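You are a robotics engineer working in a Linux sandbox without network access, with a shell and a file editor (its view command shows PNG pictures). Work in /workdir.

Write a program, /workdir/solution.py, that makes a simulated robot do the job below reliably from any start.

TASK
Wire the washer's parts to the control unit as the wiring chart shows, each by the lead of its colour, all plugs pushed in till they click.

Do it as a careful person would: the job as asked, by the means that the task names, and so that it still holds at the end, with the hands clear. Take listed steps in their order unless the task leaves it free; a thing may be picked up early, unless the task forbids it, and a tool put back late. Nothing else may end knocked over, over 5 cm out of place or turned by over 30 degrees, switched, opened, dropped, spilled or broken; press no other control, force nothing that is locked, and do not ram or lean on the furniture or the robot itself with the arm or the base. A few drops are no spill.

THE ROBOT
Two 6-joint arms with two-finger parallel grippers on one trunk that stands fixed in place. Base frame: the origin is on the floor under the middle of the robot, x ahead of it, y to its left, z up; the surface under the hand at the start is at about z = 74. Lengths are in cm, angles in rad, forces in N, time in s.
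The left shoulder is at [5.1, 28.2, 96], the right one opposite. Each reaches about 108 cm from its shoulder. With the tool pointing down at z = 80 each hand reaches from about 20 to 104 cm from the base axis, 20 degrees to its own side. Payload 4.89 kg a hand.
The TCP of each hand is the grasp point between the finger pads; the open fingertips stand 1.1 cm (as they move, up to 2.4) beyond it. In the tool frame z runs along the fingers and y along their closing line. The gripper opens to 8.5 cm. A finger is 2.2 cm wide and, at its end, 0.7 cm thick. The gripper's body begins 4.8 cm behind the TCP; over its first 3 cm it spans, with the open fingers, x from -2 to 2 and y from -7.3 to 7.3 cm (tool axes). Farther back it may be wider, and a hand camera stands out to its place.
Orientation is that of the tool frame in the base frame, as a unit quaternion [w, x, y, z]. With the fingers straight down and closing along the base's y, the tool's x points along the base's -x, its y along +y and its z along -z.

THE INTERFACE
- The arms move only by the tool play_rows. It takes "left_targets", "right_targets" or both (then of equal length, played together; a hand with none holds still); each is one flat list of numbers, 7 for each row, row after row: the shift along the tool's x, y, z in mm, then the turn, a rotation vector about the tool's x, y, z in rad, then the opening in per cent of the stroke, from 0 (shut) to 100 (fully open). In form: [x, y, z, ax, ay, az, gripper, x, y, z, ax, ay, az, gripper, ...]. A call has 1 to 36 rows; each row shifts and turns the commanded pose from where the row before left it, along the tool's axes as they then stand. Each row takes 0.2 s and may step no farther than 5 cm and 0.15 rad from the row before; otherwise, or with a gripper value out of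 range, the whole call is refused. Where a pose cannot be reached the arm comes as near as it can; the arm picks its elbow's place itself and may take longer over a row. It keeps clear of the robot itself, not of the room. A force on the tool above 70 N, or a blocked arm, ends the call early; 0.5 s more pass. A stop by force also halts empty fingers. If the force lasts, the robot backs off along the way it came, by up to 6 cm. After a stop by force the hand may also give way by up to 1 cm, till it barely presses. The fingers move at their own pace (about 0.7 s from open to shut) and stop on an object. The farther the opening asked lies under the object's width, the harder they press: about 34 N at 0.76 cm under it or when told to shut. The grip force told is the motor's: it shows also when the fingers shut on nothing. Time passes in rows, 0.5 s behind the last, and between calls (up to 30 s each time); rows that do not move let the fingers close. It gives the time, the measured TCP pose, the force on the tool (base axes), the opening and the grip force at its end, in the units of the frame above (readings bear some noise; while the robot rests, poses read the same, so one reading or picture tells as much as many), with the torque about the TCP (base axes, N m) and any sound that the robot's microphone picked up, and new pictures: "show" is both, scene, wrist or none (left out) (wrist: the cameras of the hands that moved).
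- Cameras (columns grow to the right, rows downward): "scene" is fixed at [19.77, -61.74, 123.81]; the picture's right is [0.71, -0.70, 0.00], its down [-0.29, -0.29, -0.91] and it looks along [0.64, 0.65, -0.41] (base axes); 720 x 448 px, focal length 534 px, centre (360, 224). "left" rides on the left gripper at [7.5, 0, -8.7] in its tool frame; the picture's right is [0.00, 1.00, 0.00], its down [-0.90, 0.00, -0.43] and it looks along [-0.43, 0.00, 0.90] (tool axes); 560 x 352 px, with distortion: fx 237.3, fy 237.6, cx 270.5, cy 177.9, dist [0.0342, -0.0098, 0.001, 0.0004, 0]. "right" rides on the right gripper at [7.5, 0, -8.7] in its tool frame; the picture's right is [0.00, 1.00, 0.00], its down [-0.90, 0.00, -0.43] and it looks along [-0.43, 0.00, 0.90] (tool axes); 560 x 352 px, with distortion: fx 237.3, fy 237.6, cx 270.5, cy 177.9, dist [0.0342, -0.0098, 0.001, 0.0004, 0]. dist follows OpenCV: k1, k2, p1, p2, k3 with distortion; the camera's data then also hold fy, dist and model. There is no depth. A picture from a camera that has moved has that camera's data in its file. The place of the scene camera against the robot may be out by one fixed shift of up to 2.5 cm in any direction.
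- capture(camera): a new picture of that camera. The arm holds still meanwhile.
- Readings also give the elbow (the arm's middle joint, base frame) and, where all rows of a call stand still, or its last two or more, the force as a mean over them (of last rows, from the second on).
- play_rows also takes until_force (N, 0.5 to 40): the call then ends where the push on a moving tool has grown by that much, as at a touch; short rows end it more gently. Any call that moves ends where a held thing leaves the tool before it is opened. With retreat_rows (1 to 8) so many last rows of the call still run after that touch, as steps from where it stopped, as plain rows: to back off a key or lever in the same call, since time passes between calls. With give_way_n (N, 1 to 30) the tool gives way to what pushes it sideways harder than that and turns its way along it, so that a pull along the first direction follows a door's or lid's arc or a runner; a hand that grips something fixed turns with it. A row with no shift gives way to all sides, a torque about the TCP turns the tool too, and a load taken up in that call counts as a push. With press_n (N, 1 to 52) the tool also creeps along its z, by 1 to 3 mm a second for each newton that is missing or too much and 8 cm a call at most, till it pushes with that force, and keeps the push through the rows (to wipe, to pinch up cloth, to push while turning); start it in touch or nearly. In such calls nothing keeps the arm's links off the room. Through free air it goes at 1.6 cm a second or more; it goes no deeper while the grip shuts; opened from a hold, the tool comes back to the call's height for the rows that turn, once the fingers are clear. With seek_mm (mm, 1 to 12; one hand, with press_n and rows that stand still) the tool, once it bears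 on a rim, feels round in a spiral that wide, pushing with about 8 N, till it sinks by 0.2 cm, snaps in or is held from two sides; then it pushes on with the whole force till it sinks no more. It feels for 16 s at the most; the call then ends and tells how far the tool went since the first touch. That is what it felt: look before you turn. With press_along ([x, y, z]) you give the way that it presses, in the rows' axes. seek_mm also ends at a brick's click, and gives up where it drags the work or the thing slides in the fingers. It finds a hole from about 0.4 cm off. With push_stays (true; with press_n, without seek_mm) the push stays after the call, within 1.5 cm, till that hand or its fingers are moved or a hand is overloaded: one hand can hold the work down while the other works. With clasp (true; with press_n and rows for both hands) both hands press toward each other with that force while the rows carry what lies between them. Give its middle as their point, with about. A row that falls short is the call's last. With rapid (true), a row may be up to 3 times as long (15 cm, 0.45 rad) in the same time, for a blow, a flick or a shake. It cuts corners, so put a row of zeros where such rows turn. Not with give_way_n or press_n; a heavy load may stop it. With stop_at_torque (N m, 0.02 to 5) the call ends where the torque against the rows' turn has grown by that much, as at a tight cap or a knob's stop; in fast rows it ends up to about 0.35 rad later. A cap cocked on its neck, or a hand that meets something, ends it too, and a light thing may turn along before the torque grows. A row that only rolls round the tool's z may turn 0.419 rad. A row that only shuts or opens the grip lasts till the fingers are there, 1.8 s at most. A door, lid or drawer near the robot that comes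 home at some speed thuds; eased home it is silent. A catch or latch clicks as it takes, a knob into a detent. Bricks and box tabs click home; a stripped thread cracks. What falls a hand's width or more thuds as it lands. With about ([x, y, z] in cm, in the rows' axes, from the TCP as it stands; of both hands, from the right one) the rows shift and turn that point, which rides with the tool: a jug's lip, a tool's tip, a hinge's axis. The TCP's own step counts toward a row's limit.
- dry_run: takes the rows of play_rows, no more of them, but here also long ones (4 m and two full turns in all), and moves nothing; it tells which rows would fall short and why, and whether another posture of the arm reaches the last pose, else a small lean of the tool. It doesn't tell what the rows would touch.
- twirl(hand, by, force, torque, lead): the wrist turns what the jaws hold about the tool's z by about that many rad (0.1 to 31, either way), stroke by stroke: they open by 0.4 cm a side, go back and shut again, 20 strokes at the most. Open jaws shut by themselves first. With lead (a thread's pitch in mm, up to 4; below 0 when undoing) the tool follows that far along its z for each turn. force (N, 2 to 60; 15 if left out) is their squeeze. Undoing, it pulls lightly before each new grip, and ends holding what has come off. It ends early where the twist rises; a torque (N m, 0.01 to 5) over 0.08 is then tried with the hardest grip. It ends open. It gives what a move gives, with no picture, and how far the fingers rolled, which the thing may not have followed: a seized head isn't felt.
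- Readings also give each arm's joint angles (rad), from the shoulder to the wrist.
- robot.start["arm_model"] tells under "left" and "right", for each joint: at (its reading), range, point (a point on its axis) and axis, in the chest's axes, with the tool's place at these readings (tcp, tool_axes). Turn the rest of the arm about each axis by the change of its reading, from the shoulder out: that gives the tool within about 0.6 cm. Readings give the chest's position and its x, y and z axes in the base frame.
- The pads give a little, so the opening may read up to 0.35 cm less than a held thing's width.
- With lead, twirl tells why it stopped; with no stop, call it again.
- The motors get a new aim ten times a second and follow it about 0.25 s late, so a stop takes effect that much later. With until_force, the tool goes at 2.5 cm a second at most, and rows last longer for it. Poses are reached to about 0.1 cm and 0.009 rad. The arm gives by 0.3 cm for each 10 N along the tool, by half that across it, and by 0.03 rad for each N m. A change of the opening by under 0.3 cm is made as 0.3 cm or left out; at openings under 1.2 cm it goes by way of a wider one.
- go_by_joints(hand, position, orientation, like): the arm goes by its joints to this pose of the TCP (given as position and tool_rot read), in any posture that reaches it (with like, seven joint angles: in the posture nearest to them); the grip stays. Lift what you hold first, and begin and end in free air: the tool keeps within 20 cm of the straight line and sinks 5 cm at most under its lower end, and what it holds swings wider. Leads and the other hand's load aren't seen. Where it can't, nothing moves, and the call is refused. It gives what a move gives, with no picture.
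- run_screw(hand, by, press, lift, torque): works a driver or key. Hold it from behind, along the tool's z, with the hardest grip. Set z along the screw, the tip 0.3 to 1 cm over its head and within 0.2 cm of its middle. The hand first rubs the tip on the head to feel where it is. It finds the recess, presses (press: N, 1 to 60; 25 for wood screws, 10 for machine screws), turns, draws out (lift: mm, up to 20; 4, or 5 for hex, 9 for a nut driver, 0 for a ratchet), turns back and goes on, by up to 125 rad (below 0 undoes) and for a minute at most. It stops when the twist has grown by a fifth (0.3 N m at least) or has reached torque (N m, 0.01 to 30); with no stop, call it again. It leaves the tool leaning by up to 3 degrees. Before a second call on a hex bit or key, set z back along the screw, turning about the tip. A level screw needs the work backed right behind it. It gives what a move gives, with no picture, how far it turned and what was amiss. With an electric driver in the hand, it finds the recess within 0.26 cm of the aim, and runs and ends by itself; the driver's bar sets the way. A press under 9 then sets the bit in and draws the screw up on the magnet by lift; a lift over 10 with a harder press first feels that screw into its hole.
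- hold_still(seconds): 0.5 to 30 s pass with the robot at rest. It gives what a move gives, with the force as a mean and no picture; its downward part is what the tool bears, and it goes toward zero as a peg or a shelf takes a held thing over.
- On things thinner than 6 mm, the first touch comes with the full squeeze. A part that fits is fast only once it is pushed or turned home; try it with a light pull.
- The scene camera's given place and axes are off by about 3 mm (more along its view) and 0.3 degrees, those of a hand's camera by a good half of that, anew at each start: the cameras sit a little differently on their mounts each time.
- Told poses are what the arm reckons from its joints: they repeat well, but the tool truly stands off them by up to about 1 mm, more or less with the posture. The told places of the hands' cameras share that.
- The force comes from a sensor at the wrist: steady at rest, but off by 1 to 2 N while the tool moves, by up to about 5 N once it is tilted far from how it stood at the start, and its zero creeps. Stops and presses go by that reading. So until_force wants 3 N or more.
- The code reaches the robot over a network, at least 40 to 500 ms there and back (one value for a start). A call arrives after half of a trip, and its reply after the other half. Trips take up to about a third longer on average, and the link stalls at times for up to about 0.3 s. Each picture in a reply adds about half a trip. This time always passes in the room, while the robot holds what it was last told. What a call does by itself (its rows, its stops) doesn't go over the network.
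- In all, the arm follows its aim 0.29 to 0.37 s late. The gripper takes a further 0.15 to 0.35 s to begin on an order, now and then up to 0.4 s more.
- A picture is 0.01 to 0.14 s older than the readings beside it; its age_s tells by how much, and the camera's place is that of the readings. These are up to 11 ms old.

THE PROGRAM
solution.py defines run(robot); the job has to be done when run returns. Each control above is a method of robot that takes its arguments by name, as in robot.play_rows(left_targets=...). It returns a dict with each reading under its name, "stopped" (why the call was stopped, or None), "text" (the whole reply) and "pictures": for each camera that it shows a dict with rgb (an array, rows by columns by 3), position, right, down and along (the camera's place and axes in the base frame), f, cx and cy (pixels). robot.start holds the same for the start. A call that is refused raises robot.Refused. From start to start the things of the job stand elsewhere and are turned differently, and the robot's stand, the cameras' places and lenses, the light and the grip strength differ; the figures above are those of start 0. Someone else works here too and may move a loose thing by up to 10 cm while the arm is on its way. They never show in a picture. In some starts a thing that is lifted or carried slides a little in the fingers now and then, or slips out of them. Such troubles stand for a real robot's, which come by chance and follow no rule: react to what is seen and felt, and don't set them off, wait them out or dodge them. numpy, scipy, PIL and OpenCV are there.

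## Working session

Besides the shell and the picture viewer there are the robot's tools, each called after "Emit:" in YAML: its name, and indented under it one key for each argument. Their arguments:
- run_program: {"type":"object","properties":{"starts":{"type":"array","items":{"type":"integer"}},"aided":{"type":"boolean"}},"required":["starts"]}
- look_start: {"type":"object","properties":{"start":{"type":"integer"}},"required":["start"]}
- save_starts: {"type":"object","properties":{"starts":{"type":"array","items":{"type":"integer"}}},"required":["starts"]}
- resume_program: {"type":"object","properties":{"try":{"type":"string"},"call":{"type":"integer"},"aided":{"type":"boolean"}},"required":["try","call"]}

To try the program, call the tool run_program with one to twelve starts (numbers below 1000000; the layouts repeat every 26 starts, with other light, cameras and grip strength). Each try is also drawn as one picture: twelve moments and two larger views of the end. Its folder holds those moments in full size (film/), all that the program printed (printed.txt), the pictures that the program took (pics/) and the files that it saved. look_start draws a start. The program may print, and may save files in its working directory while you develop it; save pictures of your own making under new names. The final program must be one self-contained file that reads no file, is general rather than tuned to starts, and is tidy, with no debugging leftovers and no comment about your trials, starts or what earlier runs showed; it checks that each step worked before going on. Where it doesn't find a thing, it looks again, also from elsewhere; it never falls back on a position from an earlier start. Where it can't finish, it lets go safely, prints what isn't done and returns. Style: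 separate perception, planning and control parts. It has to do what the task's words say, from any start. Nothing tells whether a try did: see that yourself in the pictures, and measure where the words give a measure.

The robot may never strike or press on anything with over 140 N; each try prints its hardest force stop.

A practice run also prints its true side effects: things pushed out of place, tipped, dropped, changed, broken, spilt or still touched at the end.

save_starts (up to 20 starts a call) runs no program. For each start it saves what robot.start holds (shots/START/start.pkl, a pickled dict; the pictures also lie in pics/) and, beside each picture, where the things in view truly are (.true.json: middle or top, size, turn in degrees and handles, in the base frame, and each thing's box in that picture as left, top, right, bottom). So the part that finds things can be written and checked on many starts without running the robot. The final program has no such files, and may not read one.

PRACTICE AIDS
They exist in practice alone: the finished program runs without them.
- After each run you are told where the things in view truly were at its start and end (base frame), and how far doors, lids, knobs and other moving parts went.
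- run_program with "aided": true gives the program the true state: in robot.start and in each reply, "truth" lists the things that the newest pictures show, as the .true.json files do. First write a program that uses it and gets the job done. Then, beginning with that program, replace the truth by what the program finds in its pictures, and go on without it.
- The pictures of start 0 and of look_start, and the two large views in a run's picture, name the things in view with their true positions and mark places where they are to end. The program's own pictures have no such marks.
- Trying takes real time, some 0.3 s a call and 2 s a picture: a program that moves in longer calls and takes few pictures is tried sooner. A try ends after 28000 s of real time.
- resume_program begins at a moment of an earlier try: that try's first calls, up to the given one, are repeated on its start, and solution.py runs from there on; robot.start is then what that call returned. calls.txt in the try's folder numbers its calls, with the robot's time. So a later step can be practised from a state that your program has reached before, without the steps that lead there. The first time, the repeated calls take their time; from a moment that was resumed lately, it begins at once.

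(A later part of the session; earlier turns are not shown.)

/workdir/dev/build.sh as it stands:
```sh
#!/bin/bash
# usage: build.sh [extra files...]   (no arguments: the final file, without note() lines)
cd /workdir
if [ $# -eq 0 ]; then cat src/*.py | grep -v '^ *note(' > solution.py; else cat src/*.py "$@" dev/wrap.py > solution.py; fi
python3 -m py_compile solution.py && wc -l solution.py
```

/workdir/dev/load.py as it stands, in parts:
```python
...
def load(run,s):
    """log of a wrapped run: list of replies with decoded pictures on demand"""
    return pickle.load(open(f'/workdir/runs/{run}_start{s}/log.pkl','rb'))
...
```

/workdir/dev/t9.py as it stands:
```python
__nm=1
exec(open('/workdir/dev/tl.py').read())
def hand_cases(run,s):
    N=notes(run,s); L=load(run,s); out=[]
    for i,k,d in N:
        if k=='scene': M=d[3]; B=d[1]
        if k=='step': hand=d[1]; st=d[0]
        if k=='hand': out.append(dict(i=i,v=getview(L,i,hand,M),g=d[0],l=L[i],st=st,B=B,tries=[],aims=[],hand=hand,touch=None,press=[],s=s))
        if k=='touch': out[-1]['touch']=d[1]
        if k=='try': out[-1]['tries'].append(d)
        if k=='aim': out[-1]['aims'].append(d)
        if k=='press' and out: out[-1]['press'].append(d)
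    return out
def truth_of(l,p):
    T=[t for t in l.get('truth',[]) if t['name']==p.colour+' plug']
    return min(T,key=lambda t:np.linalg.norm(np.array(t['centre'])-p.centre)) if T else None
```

```bash
cd /workdir && cat src/50_plan.py src/60_arms.py
```

```text
# ---------------------------------------------------------------- planning: grips

# Fronts of the parts and of what stands on them: depth behind the sockets' faces, and height.
WALLS = [(0.0, 9.3), (1.0, 13.5)]
CAMERA_BOX = CORNERS * [4.0, 5.0, 4.5] + [7.5, 0, -12.0]      # from the fingertips, tool axes
MOST_TURN = 145 * DEG
SETTINGS = (-48 * DEG, 35 * DEG)     # how far the hand can pitch with its fingertips at the table


@dataclass
class Grip:
    """A way to take a plug. quarter: how many quarter turns the hand is headed off the plug's nose."""
    plug: Plug
    quarter: int
    tip: np.ndarray
    axes: np.ndarray
    opening: float
    entry: np.ndarray = field(default_factory=lambda: np.zeros(3))   # the fingers come down this far off
    cost: float = 0.0
    setting: float = 0.0             # the hand's pitch for laying the plug down on one of its faces

    def pose(self, offset=0.0, height=0.0):
        return self.tip + offset - (tip_reach(self.opening) + height) * self.axes[:, 2], self.axes

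    def following(self, plug):
        """The same grip on the plug's corrected place."""
        turn = heading_frame(plug.heading - self.plug.heading)
        return replace(self, plug=plug, tip=plug.centre + turn @ (self.tip - self.plug.centre),
                       axes=turn @ self.axes, entry=turn @ self.entry)


def wrapped(angle, period=2 * np.pi):
    return (angle + period / 2) % period - period / 2


def side_grips(plug, quarter):
    """Grips across the plug's sides; with quarter 0 the nose points away from the camera."""
    sign, heading = 1 - quarter, plug.heading + quarter * np.pi / 2
    slope, lean = sign * np.arcsin(plug.axes[2, 0]), sign * wrapped(plug.roll, np.pi / 2)
    rolls = np.r_[np.array([0, 7, -7, 14, -14]) * DEG, [lean] * int(abs(lean) > 4 * DEG)]
    for pitch, roll in itertools.product((8 * DEG, 15 * DEG), rolls[np.abs(rolls - lean) < 20 * DEG]):
        axes, askew = tool_axes(heading, pitch + slope, roll), abs(roll - lean)
        up = heading_frame(heading) @ rotation([roll, 0, 0]) @ UP
        width = BODY[1] * np.cos(askew) + BODY[2] * np.sin(askew)
        for slide, lift, gap in itertools.product((-0.35, 0.05, -0.8, -1.2), (-0.3, -0.1, 0.1, 0.3), (0.5, 0.28)):
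            cost = (0.15 * abs(slide + 0.35) + 0.6 * (lift + 0.3) ** 2 + 0.7 * askew + 0.4 * (0.5 - gap)
                    + 0.2 * (15 * DEG - pitch))
            for entry in (0, 1.5, -1.5, 3.0, -3.0, 4.5, -4.5):
                yield Grip(plug, quarter, plug.place([slide, 0, 0]) + lift * up, axes, width + 2 * gap,
                           entry * heading_frame(plug.heading)[:, 0], cost + bool(entry) * (0.15 + 0.02 * abs(entry)),
                           pitch)


def end_grips(plug, quarter):
    """Grips from nose to boot, for a plug whose sides can't be reached."""
    sign = 2 - quarter
    for pitch, skew, back in itertools.product(np.array([20, 32, -25]) * DEG, (0, 12, -12), (0, 0.35, 0.7, 1.0)):
        axes = tool_axes(plug.heading + quarter * np.pi / 2 + skew * DEG, pitch)
        setting = np.clip(pitch - sign * wrapped(plug.roll, np.pi / 2), *SETTINGS)
        for middle, lift, opening in ((0.5, 0.27, 4.9), (0.0, 0.55, 3.9)):
            cost = 0.4 * abs(pitch - 20 * DEG) + 0.015 * abs(skew) + 0.4 * abs(back - 0.2) + 0.8 * (lift - 0.27)
            tip = plug.place([middle, 0, 0]) - lift * axes[:, 2] + np.sign(pitch) * back * axes[:, 0]
            yield Grip(plug, quarter, tip, axes, opening + 0.015 * abs(skew), np.zeros(3), cost, setting)


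def intrusion(tips, axes, openings, points, radius):
    """For each pose of the hand: how deep the worst of the points lies in the fingers or between them."""
    if len(points) == 0:
        return np.zeros(len(tips))
    local = (points - tips[:, None]) @ axes
    height = -local[..., 2]
    half, outer = (np.interp(height, FINGER[:, 0], FINGER[:, k]) for k in (1, 2))
    depth = np.minimum(np.minimum(half - np.abs(local[..., 0]), height), openings[:, None] / 2 + outer - np.abs(local[..., 1]))
    return np.clip(depth.max(1) + radius, 0, 0.7)


def clearances(tips, axes, openings, board):
    """For each pose of the hand: how far it stays above the table, and off the parts on the board."""
    heights = np.array([0, 1.7, 3.2, 4.6, 6.0, 7.4, 8.8, 10.0, 13.0, 16.5, 20.0])
    half, outer = (np.interp(heights, FINGER[:, 0], FINGER[:, k]) for k in (1, 2))
    wide = np.minimum(openings[:, None] / 2 + outer, 6.5)
    corners = [np.stack(np.broadcast_arrays(x * half, y * wide, -heights), -1) for x in (1, -1) for y in (1, -1)]
    corners = np.concatenate(corners + [np.broadcast_to(CAMERA_BOX, (len(tips), 8, 3))], axis=1)
    depth, lateral, height = np.moveaxis(board.local(tips[:, None] + corners @ axes.transpose(0, 2, 1)), -1, 0)
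    ends = board.local(board.sockets)[[0, -1], 1]
    beyond = np.maximum(lateral - ends[0], ends[1] - lateral) - 8.5
    walls = [np.maximum(np.maximum(front - depth, height - top), beyond) for front, top in WALLS]
    return height.min(1), np.min(walls, axis=(0, 2))


def obstacles(plug, scene, centre, radius=9.0):
    """Points of the leads and of the other plugs near a place, without the plug's own tail."""
    own = plug.local(scene.leads[plug.colour])
    tail = (own[:, 0] < 0) & (own[:, 0] > -8) & (np.abs(own[:, 1]) < 0.6 - 0.12 * own[:, 0]) & (own[:, 2] < 1 - 0.3 * own[:, 0])
    leads = np.vstack([points[~tail] if colour == plug.colour else points for colour, points in scene.leads.items()])
    solids = np.vstack([other.surface() for other in scene.plugs if other is not plug] + [np.zeros((0, 3))])
    return (points[np.linalg.norm(points[:, :2] - centre[:2], axis=1) < radius] for points in (leads, solids))


def best_grip(plug, quarters, scene, board, failed):
    """The grip that is surest and disturbs least, unlike those that have failed; None if none is safe."""
    grips = [grip for quarter in quarters if abs(wrapped(plug.heading + quarter * np.pi / 2)) < MOST_TURN
             for grip in (end_grips if quarter % 2 else side_grips)(plug, quarter)]
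    if not grips:
        return None
    tips, axes, openings, entries, costs = (np.array([getattr(grip, name) for grip in grips])
                                            for name in ("tip", "axes", "opening", "entry", "cost"))
    leads, solids = obstacles(plug, scene, plug.centre)
    for share in (1.0, 0.5, 0.0):
        floor, wall = clearances(tips + share * entries, axes, openings, board)
        costs = costs + np.where((floor < 0.15) | (wall < 0.15), np.inf, 0.2 * np.clip(0.5 - wall, 0, 1))
        safe = np.isfinite(costs)
        poses = (tips + share * entries)[safe], axes[safe], openings[safe]
        costs[safe] += ((2.0 if share == 1 else 0.2) * intrusion(*poses, leads, LEAD_RADIUS + 0.05)
                        + 1.5 * intrusion(*poses, solids, 0.2))
    for old in failed:
        apart = (np.linalg.norm(tips + entries - old.tip - old.entry, axis=1) + np.abs(openings - old.opening)
                 + 2 * np.linalg.norm(axes - old.axes, axis=(1, 2)))
        costs = costs + 0.5 * np.exp(-apart / 0.8)
    best = np.argmin(costs)
    return replace(grips[best], cost=costs[best]) if np.isfinite(costs[best]) else None


# ---------------------------------------------------------------- planning: order of work

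LONGEST_SPAN = 45.0                  # how far apart the plugs of a lead can lie without a pull on it
BRINK = -24.5                        # the depth from which on a lead may slide off the table


@dataclass
class Step:
    """Take a plug with a grip; then plug it into the socket, or lay it where it is easier to take."""
    grip: Grip
    socket: int
    direct: bool
    cost: float


def free_spot(grip, plug, scene, board):
    """The hand's axes and the held plug's place for laying it down where there is room to take it again.

    A lead that bulges out to the table's edge is laid straight.
    """
    straighten = front(scene.leads[plug.colour], board)[1] < BRINK
    leads, solids = obstacles(grip.plug, scene, plug.centre, 45.0)
    raised = leads[:, 2] > TABLE_Z + 0.9
    lateral = board.local(plug.centre)[1]
    spots = board.place([[depth, side, BODY[2] / 2] for depth in np.arange(-20, -7.4, 0.5)
                         for side in np.clip(lateral + np.arange(-20, 20.1, 1.0), -50, 50)])
    travel = 0.03 * np.linalg.norm(spots - plug.centre, axis=1) + 0.06 * np.clip(-15 - board.local(spots)[:, 0], 0, None)
    course = plug.heading
    for other in scene.plugs:
        if other.colour == plug.colour and other is not grip.plug:
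            span = np.linalg.norm(spots - other.centre, axis=1)
            travel += 0.15 * np.clip(span - max(np.linalg.norm(plug.centre - other.centre), LONGEST_SPAN), 0, None)
            if straighten:
                travel += 0.06 * np.clip(LONGEST_SPAN - span, 0, None)
                way = spots - other.place([-14, 0, 0])
                course = np.arctan2(way[:, 1], way[:, 0])

    def crowding(points, room):
        return np.clip(room - cKDTree(points[:, :2]).query(spine[..., :2])[0].min(1), 0, None) if len(points) else 0.0

    choices = []
    for heading in np.arange(-105, 106, 15) * DEG:
        turn = wrapped(heading + grip.quarter * np.pi / 2)
        axes = tool_axes(turn, grip.setting)
        spine = spots[:, None] + np.outer([-2, -0.7, 0.7, 2], heading_frame(heading)[:, 0])
        wall = clearances(spots, np.tile(axes, (len(spots), 1, 1)), np.full(len(spots), grip.opening), board)[1]
        costs = (travel + 0.5 * np.abs(heading - course) + 9 * (abs(turn) > MOST_TURN) + 9 * (wall < 0.5)
                 + 9 * (abs(turn - wrapped(plug.heading + grip.quarter * np.pi / 2)) > 150 * DEG)
                 + 0.3 * np.clip(2 - wall, 0, 2) + crowding(solids, 3.0) + 0.3 * crowding(leads[raised], 3.5)
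                 + 0.3 * crowding(leads[~raised], 1.3) + 0.05 * crowding(leads[~raised], 2.5))
        choices.append((costs.min(), axes, spots[np.argmin(costs)]))
    return min(choices, key=lambda choice: choice[0])[1:]


def pairs(scene, board, wiring):
    """Each loose plug with the socket it is to go to, such that no lead has to cross itself."""
    for colour, sockets in wiring.items():
        plugs = [plug for plug in scene.loose if plug.colour == colour]
        empty = [index for index in sockets if index not in scene.plugged]
        orders = [list(zip(plugs, order)) for order in itertools.permutations(empty, len(plugs))]
        yield from min(orders, key=lambda order: sum(np.sum((plug.centre - board.sockets[i]) ** 2) for plug, i in order))


def hindrance(plug, index, scene, board):
    """How much a lead from this socket would be in the way of the plugs that are still loose."""
    total = 0.0
    for other in scene.loose:
        if other is not plug:
            ahead, beside, _ = (other.centre - board.sockets[index]) @ board.axes
            if ahead > -7.5:
                total += 2.0 * np.clip((8.5 - abs(beside)) / 2, 0, 1)
            else:
                total += 0.6 * np.clip((5.5 - abs(beside)) / 2, 0, 1) * np.clip((ahead + 24) / 10, 0, 1)
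    return total


def front(points, board):
    """The point of a lead that lies nearest to the robot, stray points aside, and its depth."""
    points = points[points[:, 2] < TABLE_Z + 1.5]
    points = points[cKDTree(points).query_ball_point(points, 2.0, return_length=True) > 3]
    depths = board.local(points)[:, 0]
    return (points[np.argmin(depths)], depths.min()) if len(points) else (None, 0.0)


def next_haul(scene, board, wiring):
    """For a lead that runs from a socket over the table's front edge: its plug, where it leaves, which way to draw it."""
    for colour, sockets in wiring.items():
        plugged = [index for index in sockets if index in scene.plugged]
        end, depth = front(scene.leads[colour], board)
        if len(plugged) == 1 and depth < BRINK + 1.5 and not any(plug.colour == colour for plug in scene.loose):
            return scene.plugged[plugged[0]], end, np.sign(2 * plugged[0] - sum(sockets))
    return None


def next_step(scene, board, wiring, failed, shifts):
    """The step that is surest now and hinders the later ones least, or None; leads at the table's edge go first.

    failed: the grips that didn't hold; shifts: how often the plug for each socket was laid elsewhere.
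    """
    steps = []
    for plug, index in pairs(scene, board, wiring):
        depth = front(scene.leads[plug.colour], board)[1]
        urgency = 0.12 * np.clip(BRINK + 3.5 - depth, 0, 5)
        order = 0.25 * (index != wiring[plug.colour][0]) + hindrance(plug, index, scene, board) - urgency
        grip = best_grip(plug, [0], scene, board, failed)
        if grip:
            steps.append(Step(grip, index, True, grip.cost + order))
        if grip and depth < BRINK and not shifts[index] and any(i in scene.plugged for i in wiring[plug.colour]):
            steps.append(Step(grip, index, False, grip.cost + 0.5 - urgency))
        if not grip or grip.cost > 0.6:
            grip = best_grip(plug, range(4), scene, board, failed)
            if grip:
                steps.append(Step(grip, index, False, grip.cost + 0.8 + 0.5 * shifts[index] - urgency))
    return min(steps, key=lambda step: step.cost, default=None)


# ---------------------------------------------------------------- control: arms

class Arms:
    """Moves the hands along straight lines and keeps the newest readings."""

    def __init__(self, robot):
        self.robot, self.reply = robot, robot.start
        self.grip = dict.fromkeys(HANDS, STROKE)
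        self.calibration = dict.fromkeys(HANDS, (np.zeros(3), np.ones(3, np.float32)))
        self.clicked = False

    def pose(self, hand):
        return tool_pose(self.reply, hand)

    def opening(self, hand):
        return self.reply[hand + "_opening"]

    def force(self, hand):
        return np.array(self.reply[hand + "_wrist_force"], float)

    def view(self, hand):
        view = View(self.reply["pictures"][hand], self.pose(hand), self.opening(hand))
        return view.calibrate(*self.calibration[hand])

    def rows(self, hand, way, step):
        """Rows that lead through the poses of the way, by at most step cm each."""
        position, axes = self.pose(hand)
        rows = []
        for goal, goal_axes in way:
            turn = turn_between(axes, goal_axes)
            count = int(max(np.linalg.norm(goal - position) / step, np.linalg.norm(turn) / min(0.14, 0.06 * step))) + 1
            for _ in range(count):
                rows.append([*(10 * (goal - position) / count @ axes), *(turn / count)])
                axes = axes @ rotation(turn / count)
            position = goal
        return rows

    def play(self, rows, look=False, **options):
        """Play each hand's rows; False if something stopped them."""
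        length = max(len(part) for part in rows.values()) + 2 * look
        padded = {hand: [[*row, 100 * self.grip[hand] / STROKE] for row in part + [[0] * 6] * (length - len(part))]
                  for hand, part in rows.items()}
        for first in range(0, length, 36):
            targets = {hand + "_targets": [float(x) for row in part[first:first + 36] for x in row]
                       for hand, part in padded.items()}
            show = "wrist" if look and first + 36 >= length else "none"
            self.reply = self.robot.play_rows(**targets, show=show, **options)
            self.clicked |= "snap" in str(self.reply.get("heard")) or "click" in str(self.reply.get("heard"))
            if self.reply["stopped"]:
                return False
        return True

    def move(self, hand, *way, step=4.0, **options):
        return self.play({hand: self.rows(hand, way, step)}, **options)

    def shift(self, hand, offset, **options):
        position, axes = self.pose(hand)
        return self.move(hand, (position + offset, axes), **options)

    def set_grip(self, hand, opening, **options):
        self.grip[hand] = opening
        return self.play({hand: [[0] * 6]}, **options)

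    def look(self, ways):
        """Take the hands along their ways, and give the views from where they end."""
        if not self.play({hand: self.rows(hand, way, 4.5) for hand, way in ways.items()}, look=True):
            self.play({hand: [] for hand in ways}, look=True)
        return [self.view(hand) for hand in ways]
```

```bash
cd /workdir && cat src/70_work.py; cat dev/wrap.py
```

```text
# ---------------------------------------------------------------- control: the work

# Places of the left hand to look from (the right one mirrors them): x, y, z and pitch in degrees.
BOARD_LOOKS = [(68, 38, 97, 20), (73, 38, 90, 40), (70, 26, 86, 40), (73, 13, 90, 40)]
MORE_BOARD_LOOKS = [(72, 20, 93, 45), (70, 32, 88, 50), (72, 46, 90, 45), (68, 14, 87, 50)]
# The same from the row of sockets: depth, distance from its middle, height over the table, pitch.
LEAD_LOOKS = [(-10, 13, 15, 24), (-21, 18, 21, 24), (-20, 34, 15, 25), (-14, 48, 15, 25), (-3, 34, 15, -28),
              (-3, 26, 15, -28), (-3, 14, 15, -28)]
MORE_LEAD_LOOKS = [(-4, 20, 19, -15), (-4, 48, 18, -25), (-24, 52, 18, -5), (-26, 30, 17, -10), (-24, 13, 16, -5)]
REST = (-26, 44, 22, 0)

LOOK_OPENING = 1.3
CARRY_HEIGHT = 8.0
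STANDOFF = 2.5
STIFFNESS = 31.0                     # N for each cm that a hand is held back from its aim
SEATING_PUSH, BINDING_PUSH, MOST_PUSH = 12.0, 20.0, 52.0
ROCKING = 2.5 * DEG
SEATED = NOSE[0]
PATIENCE = 10                        # steps in a row that may bring no plug home


class Setback(Exception):
    """A step didn't work out; the hand lets go and the table is looked at anew."""


def holding(held, centre, axes):
    """The pose of the hand that puts a held plug (tool axes) at this place."""
    tool = axes @ held.axes.T
    return centre - tool @ held.centre, tool


class Wirer:
    """Does the job plug by plug, and looks at the table after each."""

    def __init__(self, robot):
        self.arms = Arms(robot)
        self.board = self.wiring = self.scene = None
        self.views = []
        self.home = set()
        self.failed = []
        self.shifts = Counter()
        self.pushes = Counter()
        self.hauls = 0

    # -- looking

    def station(self, hand, depth, lateral, height, pitch):
        side = 1 if hand == "left" else -1
        if self.board is None:
            return np.array([depth, side * lateral, height], float), tool_axes(0, pitch * DEG)
        return self.board.place([depth, side * lateral, height]), tool_axes(self.board.heading, pitch * DEG)

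    def look_from(self, stations):
        return [view for station in stations
                for view in self.arms.look({hand: [self.station(hand, *station)] for hand in HANDS})]

    def study_board(self):
        """Calibrate the cameras, find the sockets and read the chart; False if that leaves a doubt."""
        arms = self.arms
        views = [arms.view(hand) for hand in HANDS] + self.look_from(BOARD_LOOKS)
        for k, hand in enumerate(HANDS):
            arms.calibration[hand] = mount_error(views[k::2]), table_tint(views[k + 2::2])
            for view in views[k::2]:
                view.calibrate(*arms.calibration[hand])
        views = views[4:]
        for attempt in range(2):
            board = find_board(views)
            if board and len(board.sockets) == 2 * len(COLOURS):
                self.board = board
                self.wiring = self.study_chart(views)
                if self.wiring:
                    return True
                self.rest()
                self.board = None
            if not attempt:
                views += self.look_from(MORE_BOARD_LOOKS)
        return False

    def study_chart(self, views):
        arms = self.arms
        arms.play({"left": arms.rows("left", [self.station("left", -12, 12, 28, 50)], 4.5),
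                   "right": arms.rows("right", [self.station("right", *REST)], 4.5)})
        for station in ((4, 1, 28, 65), (0, 1, 30, 60), (2, 9, 28, 65), (2, -7, 28, 65), (-6, 1, 28, 70)):
            rows = read_chart(*arms.look({"left": [self.station("left", *station)]}))
            wiring = rows and match_chart(rows, self.board, views)
            if wiring:
                break
        arms.move("left", self.station("left", -14, 14, 26, 30))
        return wiring

    def survey(self):
        """Look over the table, and from more places if a plug is missing."""
        self.arms.grip = dict.fromkeys(HANDS, LOOK_OPENING)
        self.views = self.look_from(LEAD_LOOKS)
        self.scene = find_scene(self.views, self.board, self.wiring)
        if len(self.scene.plugs) < len(self.board.sockets):
            self.views += self.look_from(MORE_LEAD_LOOKS)
            self.scene = find_scene(self.views, self.board, self.wiring)
        self.home = {index for index in self.home
                     if index in self.scene.plugged and self.depth(self.scene.plugged[index], index) > SEATED - 0.35}
        note("scene", self.scene, self.board, self.wiring, self.arms.calibration, len(self.views), sorted(self.home))

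    def depth(self, plug, index):
        """How far the plug's nose is in the socket."""
        return (plug.tip - self.board.sockets[index]) @ self.board.axes[:, 0]

    # -- moving

    def rest(self, hands=HANDS):
        self.arms.play({hand: self.arms.rows(hand, [self.station(hand, *REST)], 4.5) for hand in hands})

    def free_hand(self, lateral):
        """The hand for work on this side, with the other one out of its way."""
        hand = HANDS[bool(lateral < 0)]
        self.rest([OTHER[hand]])
        return hand

    def come_over(self, hand, pose, opening):
        """Bring the hand to a pose from above; gives its view."""
        arms = self.arms
        above = np.append(pose[0][:2], max(pose[0][2], TABLE_Z + 15)), pose[1]
        arms.grip[hand] = opening
        if not (arms.move(hand, above) and arms.move(hand, pose, step=3.0, look=True)):
            raise Setback("the hand was stopped on its way")
        if np.linalg.norm(arms.pose(hand)[0] - pose[0]) > 0.5:
            raise Setback("the place is out of reach")
        return arms.view(hand)

    def withdraw(self, hand):
        """Draw the open hand back along its fingers, and up clear of the leads."""
        position, axes = self.arms.pose(hand)
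        back = position - 5 * axes[:, 2]
        self.arms.move(hand, (back, axes), step=2.0)
        depth, lateral, _ = self.board.local(back)
        self.arms.move(hand, (self.board.place([min(depth, -6), lateral, 16]), axes))

    def take(self, hand, grip):
        """Take the plug; gives it in tool axes."""
        arms = self.arms
        view = self.come_over(hand, grip.pose(grip.entry, 5.5), grip.opening)
        plug = plug_below(view, self.views, grip.plug)
        note("below", plug)
        if plug is None:
            raise Setback("the plug has moved")
        grip = grip.following(plug)
        arms.move(hand, grip.pose(grip.entry, 2.5), step=2.0)
        self.close_on(hand, grip, *((2.7, 4.3) if grip.quarter % 2 else (1.4, 2.2)))
        return plug.in_tool(arms.pose(hand))

    def close_on(self, hand, grip, least, most):
        """Feel the last of the way to a grip, and shut the fingers on something of about the right width."""
        arms = self.arms
        for offset in [grip.entry, 0.0][:1 + grip.entry.any()]:
            arms.move(hand, grip.pose(offset), step=1.0, until_force=6)
            if np.linalg.norm(arms.pose(hand)[0] - grip.pose(offset)[0]) > 0.45:
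                raise Setback("the fingers met something")
        arms.set_grip(hand, 0.0)
        if not least < arms.opening(hand) < most:
            raise Setback(f"the fingers closed to {arms.opening(hand):.2f} cm")

    def lifted(self, hand):
        """The hand's pose once it is drawn back along its fingers to the height for carrying."""
        position, axes = self.arms.pose(hand)
        return position - (TABLE_Z + CARRY_HEIGHT + tip_reach(0) - position[2]) * axes[:, 2], axes

    def carry(self, hand, *way):
        if not self.arms.move(hand, *way, step=2.0, until_force=18):
            raise Setback(self.arms.reply["stopped"])
        if self.arms.opening(hand) < 1.2:
            raise Setback("the plug slipped out")

    def let_go(self, hand, opening):
        """Open the fingers, with whatever they hold set down first."""
        arms = self.arms
        position, axes = arms.pose(hand)
        if arms.grip[hand] == 0 and arms.opening(hand) > 0.6 and position[2] > TABLE_Z + 4:
            arms.move(hand, (np.append(position[:2], TABLE_Z + 3.4), axes), step=1.0, until_force=5)
        arms.set_grip(hand, opening)

    def lay_down(self, hand, held, grip):
        """Carry the held plug to a free spot and set it down."""
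        arms = self.arms
        position, old_axes = arms.pose(hand)
        plug = held.carried_by((position, old_axes))
        axes, spot = free_spot(grip, plug, self.scene, self.board)
        note("spot", spot, axes)
        floor = TABLE_Z - held.carried_by((np.zeros(3), axes)).place(BODY_BLOCK)[:, 2].min()
        goal = np.append((spot - axes @ held.centre)[:2], floor + 0.1)
        tip = goal + tip_reach(grip.opening) * axes[:, 2]
        goal[2] += max(0.15 - clearances(tip[None], axes[None], np.array([grip.opening + 0.2]), self.board)[0][0], 0)
        rise = max(plug.centre[2], TABLE_Z + 4.0)
        above = np.append(spot[:2], rise)
        self.carry(hand, (position - (rise - plug.centre[2]) * old_axes[:, 2], old_axes),
                   (above - old_axes @ held.centre, old_axes), (above - axes @ held.centre, axes))
        arms.move(hand, (goal, axes), step=1.0, until_force=5)

    def turn_over(self, hand, held):
        """Get a plug that is held by its flats held by its sides: the other hand takes its nose and turns it."""
        arms, other, side = self.arms, OTHER[hand], 1 if hand == "left" else -1
        middle = self.board.sockets[list(self.wiring[held.colour]), 1].mean()
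        centre = np.array([self.board.origin[0] - 14, np.clip(middle, -15, 15), TABLE_Z + CARRY_HEIGHT + 2])
        plug = Plug(held.colour, centre, heading_frame(-side * np.pi / 2) @ rotation([0, -40 * DEG, 0]))
        nose = Grip(plug, 2, plug.place([BODY[0] / 2 + 0.3, 0, 0]), tool_axes(side * np.pi / 2, 50 * DEG), 2.5)
        sides = Grip(plug, 0, plug.place([-0.35, 0, -0.35]), tool_axes(-side * np.pi / 2, 55 * DEG), 3.5)
        self.carry(hand, self.lifted(hand), holding(held, centre, self.board.axes), holding(held, centre, plug.axes))
        try:
            self.come_over(other, nose.pose(height=5.0), nose.opening)
            self.close_on(other, nose, 0.6, 1.2)
            arms.set_grip(hand, sides.opening)
            position, axes = arms.pose(other)
            arms.move(other, (position, axes @ rotation([0, 0, side * np.pi / 2])), step=2.0)
            self.close_on(hand, sides, 1.75, 2.2)
            arms.set_grip(other, nose.opening)
        except Setback:
            if arms.grip[other] == 0 and (arms.grip[hand] or arms.opening(hand) < 1.2):
                self.let_go(hand, sides.opening)
                self.withdraw(hand)
                self.let_go(other, nose.opening)
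            arms.set_grip(other, nose.opening)
            raise
        finally:
            self.withdraw(other)
            self.rest([other])
        note("turned", arms.opening(hand))
        return plug.in_tool(arms.pose(hand))

    def rock(self, hand, socket):
        """Rock the hand a little about the socket, all ways round, to free a plug that binds."""
        position, axes = self.arms.pose(hand)
        phase = np.linspace(0, np.pi, 21)
        angles = ROCKING * np.sin(phase) * np.array([np.sin(6 * phase), np.sin(4 * phase), np.cos(4 * phase)])
        turns = np.diff(angles).T @ self.board.axes.T @ axes
        self.arms.play({hand: [[0, 0, 0, *turn] for turn in turns]}, about=((socket - position) @ axes).tolist())

    def press(self, hand, socket, rest_force, room):
        """Push toward the socket, harder each time and yielding to side forces, till the click; then ease off."""
        arms, into = self.arms, self.board.axes[:, 0]
        start = arms.pose(hand)[0]
        for _ in range(14):
            force = arms.force(hand) - rest_force
            push = -force @ into
            note("press", round(push, 1), round((arms.pose(hand)[0] - start) @ into, 2), arms.clicked)
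            if push > (SEATING_PUSH if arms.clicked else MOST_PUSH - 3) or (arms.pose(hand)[0] - start) @ into > room:
                break
            step = min(0.3, (MOST_PUSH - push) / STIFFNESS) * into + 0.7 * (force + push * into) / STIFFNESS
            if not arms.shift(hand, step, step=0.15):
                break
            if not arms.clicked and (rest_force - arms.force(hand)) @ into > BINDING_PUSH:
                self.rock(hand, socket)
        for _ in range(3):
            push = (rest_force - arms.force(hand)) @ into
            if push > 6:
                arms.shift(hand, -0.8 * push / STIFFNESS * into, step=0.6)

    def plug_in(self, hand, gripped, index):
        """Carry the held plug to its socket and push it in; False if it had to be taken away again."""
        arms, board, socket, held = self.arms, self.board, self.board.sockets[index], gripped
        into = board.axes[:, 0]

        def at(depth, left=0.0, up=0.0):
            return holding(held, socket + board.axes @ [depth - BODY[0] / 2 - NOSE[0], left, up], board.axes)

        def depth():
            return (held.carried_by(arms.pose(hand)).tip - socket) @ into

        def find_hole():
            for up in (0.0, 0.3, -0.3):
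                arms.move(hand, at(-0.5, up=up), step=0.6)
                arms.move(hand, at(-0.15, up=up))
                arms.play({hand: [[0] * 6] * 3}, press_n=11, seek_mm=4, about=held.tip.tolist(),
                          press_along=(into @ arms.pose(hand)[1]).tolist())
                note("try", turn_between(board.axes, held.carried_by(arms.pose(hand)).axes), held.carried_by(arms.pose(hand)).tip - socket, arms.reply["stopped"])
                if depth() > 0.38 or arms.clicked:
                    return True
            return False

        rise = TABLE_Z + CARRY_HEIGHT - socket[2]
        self.carry(hand, self.lifted(hand), at(-STANDOFF - 3, up=rise), at(-STANDOFF, up=rise))
        arms.move(hand, at(-STANDOFF), step=1.5)
        view, = arms.look({hand: [at(-STANDOFF)]})
        spot, held = match_socket(view, socket, board.axes, 0.45), plug_in_hand(view, gripped)
        note("hand", gripped, held, None if spot is None else spot - socket, 0)
        socket = socket if spot is None else spot
        if 1.7 < arms.opening(hand) < 2.2 and fit_to_plug(held):
            # A touch on the rim beside the hole tells how far the nose truly reaches.
            arms.move(hand, at(-1.1, left=0.5), step=1.0)
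            rest_force, arms.clicked = arms.force(hand), False
            touched = not arms.move(hand, at(0.9, left=0.5), step=0.15, until_force=5)
            held = plug_in_hand(view, held, -depth(), 0.03)
            note("touch", gripped, held, touched)
            if touched and fit_to_plug(held) and find_hole():
                self.press(hand, socket, rest_force, SEATED + 0.3 - depth())
                if arms.clicked:
                    self.home.add(index)
                return True
        arms.move(hand, at(-STANDOFF), step=1.0)
        self.carry(hand, at(-STANDOFF - 3, up=rise))
        return False

    def push_home(self, index):
        """Push a plug that is only part way in, with the fingertips on its back."""
        arms, plug = self.arms, self.scene.plugged[index]
        hand = self.free_hand(plug.centre[1])
        axes = tool_axes(self.board.heading, 15 * DEG)
        grip = Grip(plug, 0, plug.place([-BODY[0] / 2 - 1.6, 0, -0.3]), axes, 2.9, np.zeros(3), 0.0)
        self.pushes[index] += 1
        try:
            self.come_over(hand, grip.pose(height=4.0), grip.opening)
            if not arms.move(hand, grip.pose(), step=1.0, until_force=6):
                raise Setback("the fingers met something")
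            arms.set_grip(hand, 1.0)
            arms.clicked = False
            self.press(hand, self.board.sockets[index], arms.force(hand), 2.0)
            if arms.clicked or self.depth(plug, index) > SEATED - 0.12:
                self.home.add(index)
            arms.shift(hand, -0.4 * self.board.axes[:, 0])
            arms.set_grip(hand, grip.opening)
        except Setback as setback:
            print(f"{plug.colour} plug: {setback}")
        self.withdraw(hand)

    def haul(self, plug, end, side):
        """Draw a hanging lead onto the table: it runs between the fingers as they go along the edge, then inward."""
        arms, board = self.arms, self.board
        anchor, start = board.local(plug.place([-3, 0, 0])), board.local(end + 1.5 * unit(plug.centre - end))
        hand = self.free_hand(end[1] + 20 * side)
        self.hauls += 1
        note("haul", plug, end, side, hand)

        def at(depth, lateral, height=0.05):
            axes = tool_axes(board.heading + np.arctan2(anchor[1] - lateral, anchor[0] - depth), 0)
            return board.place([depth, lateral, height]) - tip_reach(LOOK_OPENING) * axes[:, 2], axes

        def draw(depth, radius):
            lateral = anchor[1] + side * np.sqrt(max(radius ** 2 - (anchor[0] - depth) ** 2, 0))
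            for _ in range(5):
                if arms.move(hand, at(depth, lateral), step=2.0, until_force=8) or np.linalg.norm(arms.force(hand)) > 7:
                    break

        try:
            self.come_over(hand, at(*start[:2], 5.0), 2.9)
            arms.move(hand, at(*start[:2]), step=1.0, until_force=6)
            arms.set_grip(hand, LOOK_OPENING)
            draw(start[0], LONGEST_SPAN - 4)
            draw(-11, np.linalg.norm((board.local(arms.pose(hand)[0]) - anchor)[:2]) - 1.5)
        except Setback as setback:
            print(f"{plug.colour} lead: {setback}")
        arms.set_grip(hand, 2.9)
        self.withdraw(hand)

    def perform(self, step):
        arms, grip = self.arms, step.grip
        plug, socket = grip.plug, self.board.sockets[step.socket]
        hand = self.free_hand(plug.centre[1] + socket[1] * step.direct)
        note("step", step, hand)
        try:
            held = self.take(hand, grip)
            if step.direct:
                held = squared(held) if arms.opening(hand) > 1.75 else self.turn_over(hand, squared(held))
            if not (step.direct and self.plug_in(hand, held, step.socket)):
                self.shifts[step.socket] += 1
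                self.failed.append(grip)
                self.lay_down(hand, held, grip)
            arms.set_grip(hand, 2.9 if step.direct else grip.opening + 0.2)
        except Setback as setback:
            note("setback", str(setback))
            print(f"{plug.colour} plug: {setback}")
            self.failed.append(grip)
            self.let_go(hand, grip.opening)
        self.withdraw(hand)

    def wire(self):
        """Work till all plugs are home or nothing more can be done; gives the sockets that are left."""
        most, idle = 0, 0
        while True:
            self.survey()
            most, idle = max(most, len(self.home)), 0 if len(self.home) > most else idle + 1
            if idle > PATIENCE:
                break
            halfway = [index for index in self.scene.plugged if index not in self.home and self.pushes[index] < 3]
            if halfway:
                self.push_home(halfway[0])
            elif step := next_step(self.scene, self.board, self.wiring, self.failed, self.shifts):
                self.perform(step)
            elif self.hauls < 4 and (haul := next_haul(self.scene, self.board, self.wiring)):
                self.haul(*haul)
            else:
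                break
        self.rest()
        return [index for index in range(len(self.board.sockets)) if index not in self.home]


def fit_to_plug(held):
    """Whether a plug (tool axes) still sits well enough in the fingers to be pushed in."""
    tip = held.local(np.array([0, 0, tip_reach(BODY[1])]))
    return (-1.7 < tip[0] < 0.45 and tip[2] < 0.6 and -2 * DEG < np.arcsin(held.axes[2, 0]) < 38 * DEG
            and held.axes[1, 1] > np.cos(20 * DEG))


def run(robot):
    wirer = Wirer(robot)
    if not wirer.study_board():
        print("Not done: the sockets or the wiring chart could not be made out. Nothing was touched.")
        return
    left = wirer.wire()
    for colour, (port, part) in wirer.wiring.items():
        for index, name in ((port, "the control unit"), (part, "its part")):
            if index in left:
                print(f"Not done: the {colour} lead is not plugged into {name}.")
    if not left:
        print("Done: all plugs are home.")


# ---- dev logging
import pickle as _pk
_run = run
_LOG = []
class _Proxy:
    def __init__(s, r):
        s._r = r; s.start = r.start; s.Refused = r.Refused; s.n = 0; s._keep('start', {}, r.start)
    def _keep(s, name, kw, r):
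        d = {k: v for k, v in r.items() if k != 'pictures'}
        d['pictures'] = {c: {**p, 'rgb': cv2.imencode('.png', p['rgb'])[1]} for c, p in (r.get('pictures') or {}).items()}
        d['call'] = (s.n, name, kw); _LOG.append(d)
    def __getattr__(s, name):
        f = getattr(s._r, name)
        def g(**kw):
            r = f(**kw); s.n += 1; s._keep(name, kw, r); return r
        return g
_NOTES = []
def note(kind, *data):
    _NOTES.append((len(_LOG) - 1, kind, data))
def run(robot):
    import traceback
    try:
        _run(_Proxy(robot))
    except Exception:
        traceback.print_exc()
    _pk.dump(_LOG, open('log.pkl', 'wb'))
    try:
        def plain(o):
            if hasattr(o, '__dataclass_fields__'): return {'_': type(o).__name__, **{k: plain(getattr(o, k)) for k in o.__dataclass_fields__}}
            if isinstance(o, (list, tuple)): return type(o)(plain(x) for x in o)
            if isinstance(o, dict): return {k: plain(v) for k, v in o.items()}
            return o
        _pk.dump(plain(_NOTES), open('notes.pkl', 'wb'))
    except Exception:
        traceback.print_exc()
```

```bash
cd /workdir && cat dev/t33.py; ls runs | tail -30; cat > dev/t34.py <<'EOF'
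import pickle, glob, numpy as np, collections
vals=[]
for d in sorted(glob.glob('runs/0[01]*_start*')):
    try: log=pickle.load(open(d+'/log.pkl','rb'))
    except Exception: continue
    if not isinstance(log,list): continue
    prev={'left':100,'right':100}
    for r in log:
        try: n,name,kw=r['call']
        except Exception: break
        for h in ('left','right'):
            t=kw.get(h+'_targets')
            if t:
                if t[-1]==0 and prev[h]>0: vals.append((round(r[h+'_opening'],2),d[5:],n))
                prev[h]=t[-1]
c=collections.Counter(v[0] for v in vals)
print(sorted(c.items()))
print([v for v in vals if 1.0<v[0]<1.8])
EOF
python3 dev/t34.py
```

```text
# odd steps of a run: RUN
exec(open('/workdir/dev/t9.py').read())
import os,re
run=sys.argv[1]
for d0 in sorted(glob.glob(f'/workdir/runs/{run}_*')):
    s=os.path.basename(d0).split('_start')[1]; T=timeline(run,s); odd=[]
    for n,l in enumerate(T[:-1]):
        tries=len(re.findall(r'\) ?\(-?\d+ -?\d+ -?\d+\)',l)); direct='->shift' not in l and '->' in l
        m=re.search(r'\|P(\S+)',l)
        if '!!' in l or 'NO' in l or 'TURNED' in l or 'HAUL' in l or '*' in l.split()[1] or (direct and ('spot' in l or tries!=1)) or '->' not in l or (m and float(m[1])>30): odd.append(l)
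    print('==',s,'steps',len(T)-1,'shifts',sum('->shift' in l for l in T),T[-1])
    for l in odd: print('  ',l[:int(sys.argv[2]) if len(sys.argv)>2 else 300])
012_start10
012_start12
012_start14
012_start15
012_start16
012_start17
012_start18
012_start19
012_start20
012_start21
012_start22
012_start23
013_start19
014_start19
015_start16
016_start16
017_start17
018_start24
018_start25
018_start26
018_start27
018_start28
018_start29
018_start30
018_start32
018_start36
018_start42
018_start43
018_start45
019_start25
[(0.0, 11), (0.27, 1), (0.32, 3), (0.35, 2), (0.82, 1), (1.44, 1), (1.6, 24), (1.61, 1), (1.87, 109), (1.88, 41), (1.89, 126), (1.9, 4), (1.91, 43), (1.92, 41), (1.93, 19), (1.94, 3), (1.95, 16), (1.96, 12), (1.97, 9), (1.99, 10), (2.0, 11), (2.01, 10), (2.03, 2), (2.04, 3), (2.05, 3), (2.08, 2), (2.99, 3), (3.0, 3), (3.04, 2), (3.07, 1), (3.13, 1), (3.15, 2), (3.16, 1), (3.2, 1), (3.27, 1), (3.95, 1), (3.96, 2), (3.97, 1), (3.98, 1), (3.99, 22), (4.0, 58), (4.01, 31), (4.02, 8), (4.03, 2), (4.05, 1), (4.11, 1), (4.12, 2), (4.16, 1), (4.2, 1), (4.24, 1), (4.25, 2), (4.29, 2)]
[(1.6, '008_start18', 437), (1.6, '008_start18', 458), (1.6, '008_start18', 479), (1.6, '009_start10', 360), (1.6, '009_start10', 1090), (1.6, '009_start10', 1168), (1.6, '009_start10', 1186), (1.6, '009_start5', 583), (1.6, '009_start5', 602), (1.6, '012_start17', 406), (1.6, '012_start17', 424), (1.6, '012_start17', 441), (1.6, '012_start17', 460), (1.6, '012_start17', 479), (1.6, '012_start17', 498), (1.44, '018_start25', 217), (1.6, '018_start25', 487), (1.6, '018_start25', 505), (1.6, '018_start25', 524), (1.6, '018_start25', 543), (1.6, '018_start25', 561), (1.6, '018_start25', 579), (1.6, '018_start25', 598), (1.6, '018_start25', 617), (1.61, '018_start43', 179), (1.6, '019_start25',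 13)]
```

```bash
cd /workdir && sed -i 's/((2.7, 4.3) if grip.quarter % 2 else (1.4, 2.2))/((2.7, 4.3) if grip.quarter % 2 else (1.52, 2.2))/' src/70_work.py && grep -n "1.52" src/70_work.py && cp -r src src_v5 && dev/build.sh /dev/null
```

```text
149:        self.close_on(hand, grip, *((2.7, 4.3) if grip.quarter % 2 else (1.52, 2.2)))
1587 solution.py
```

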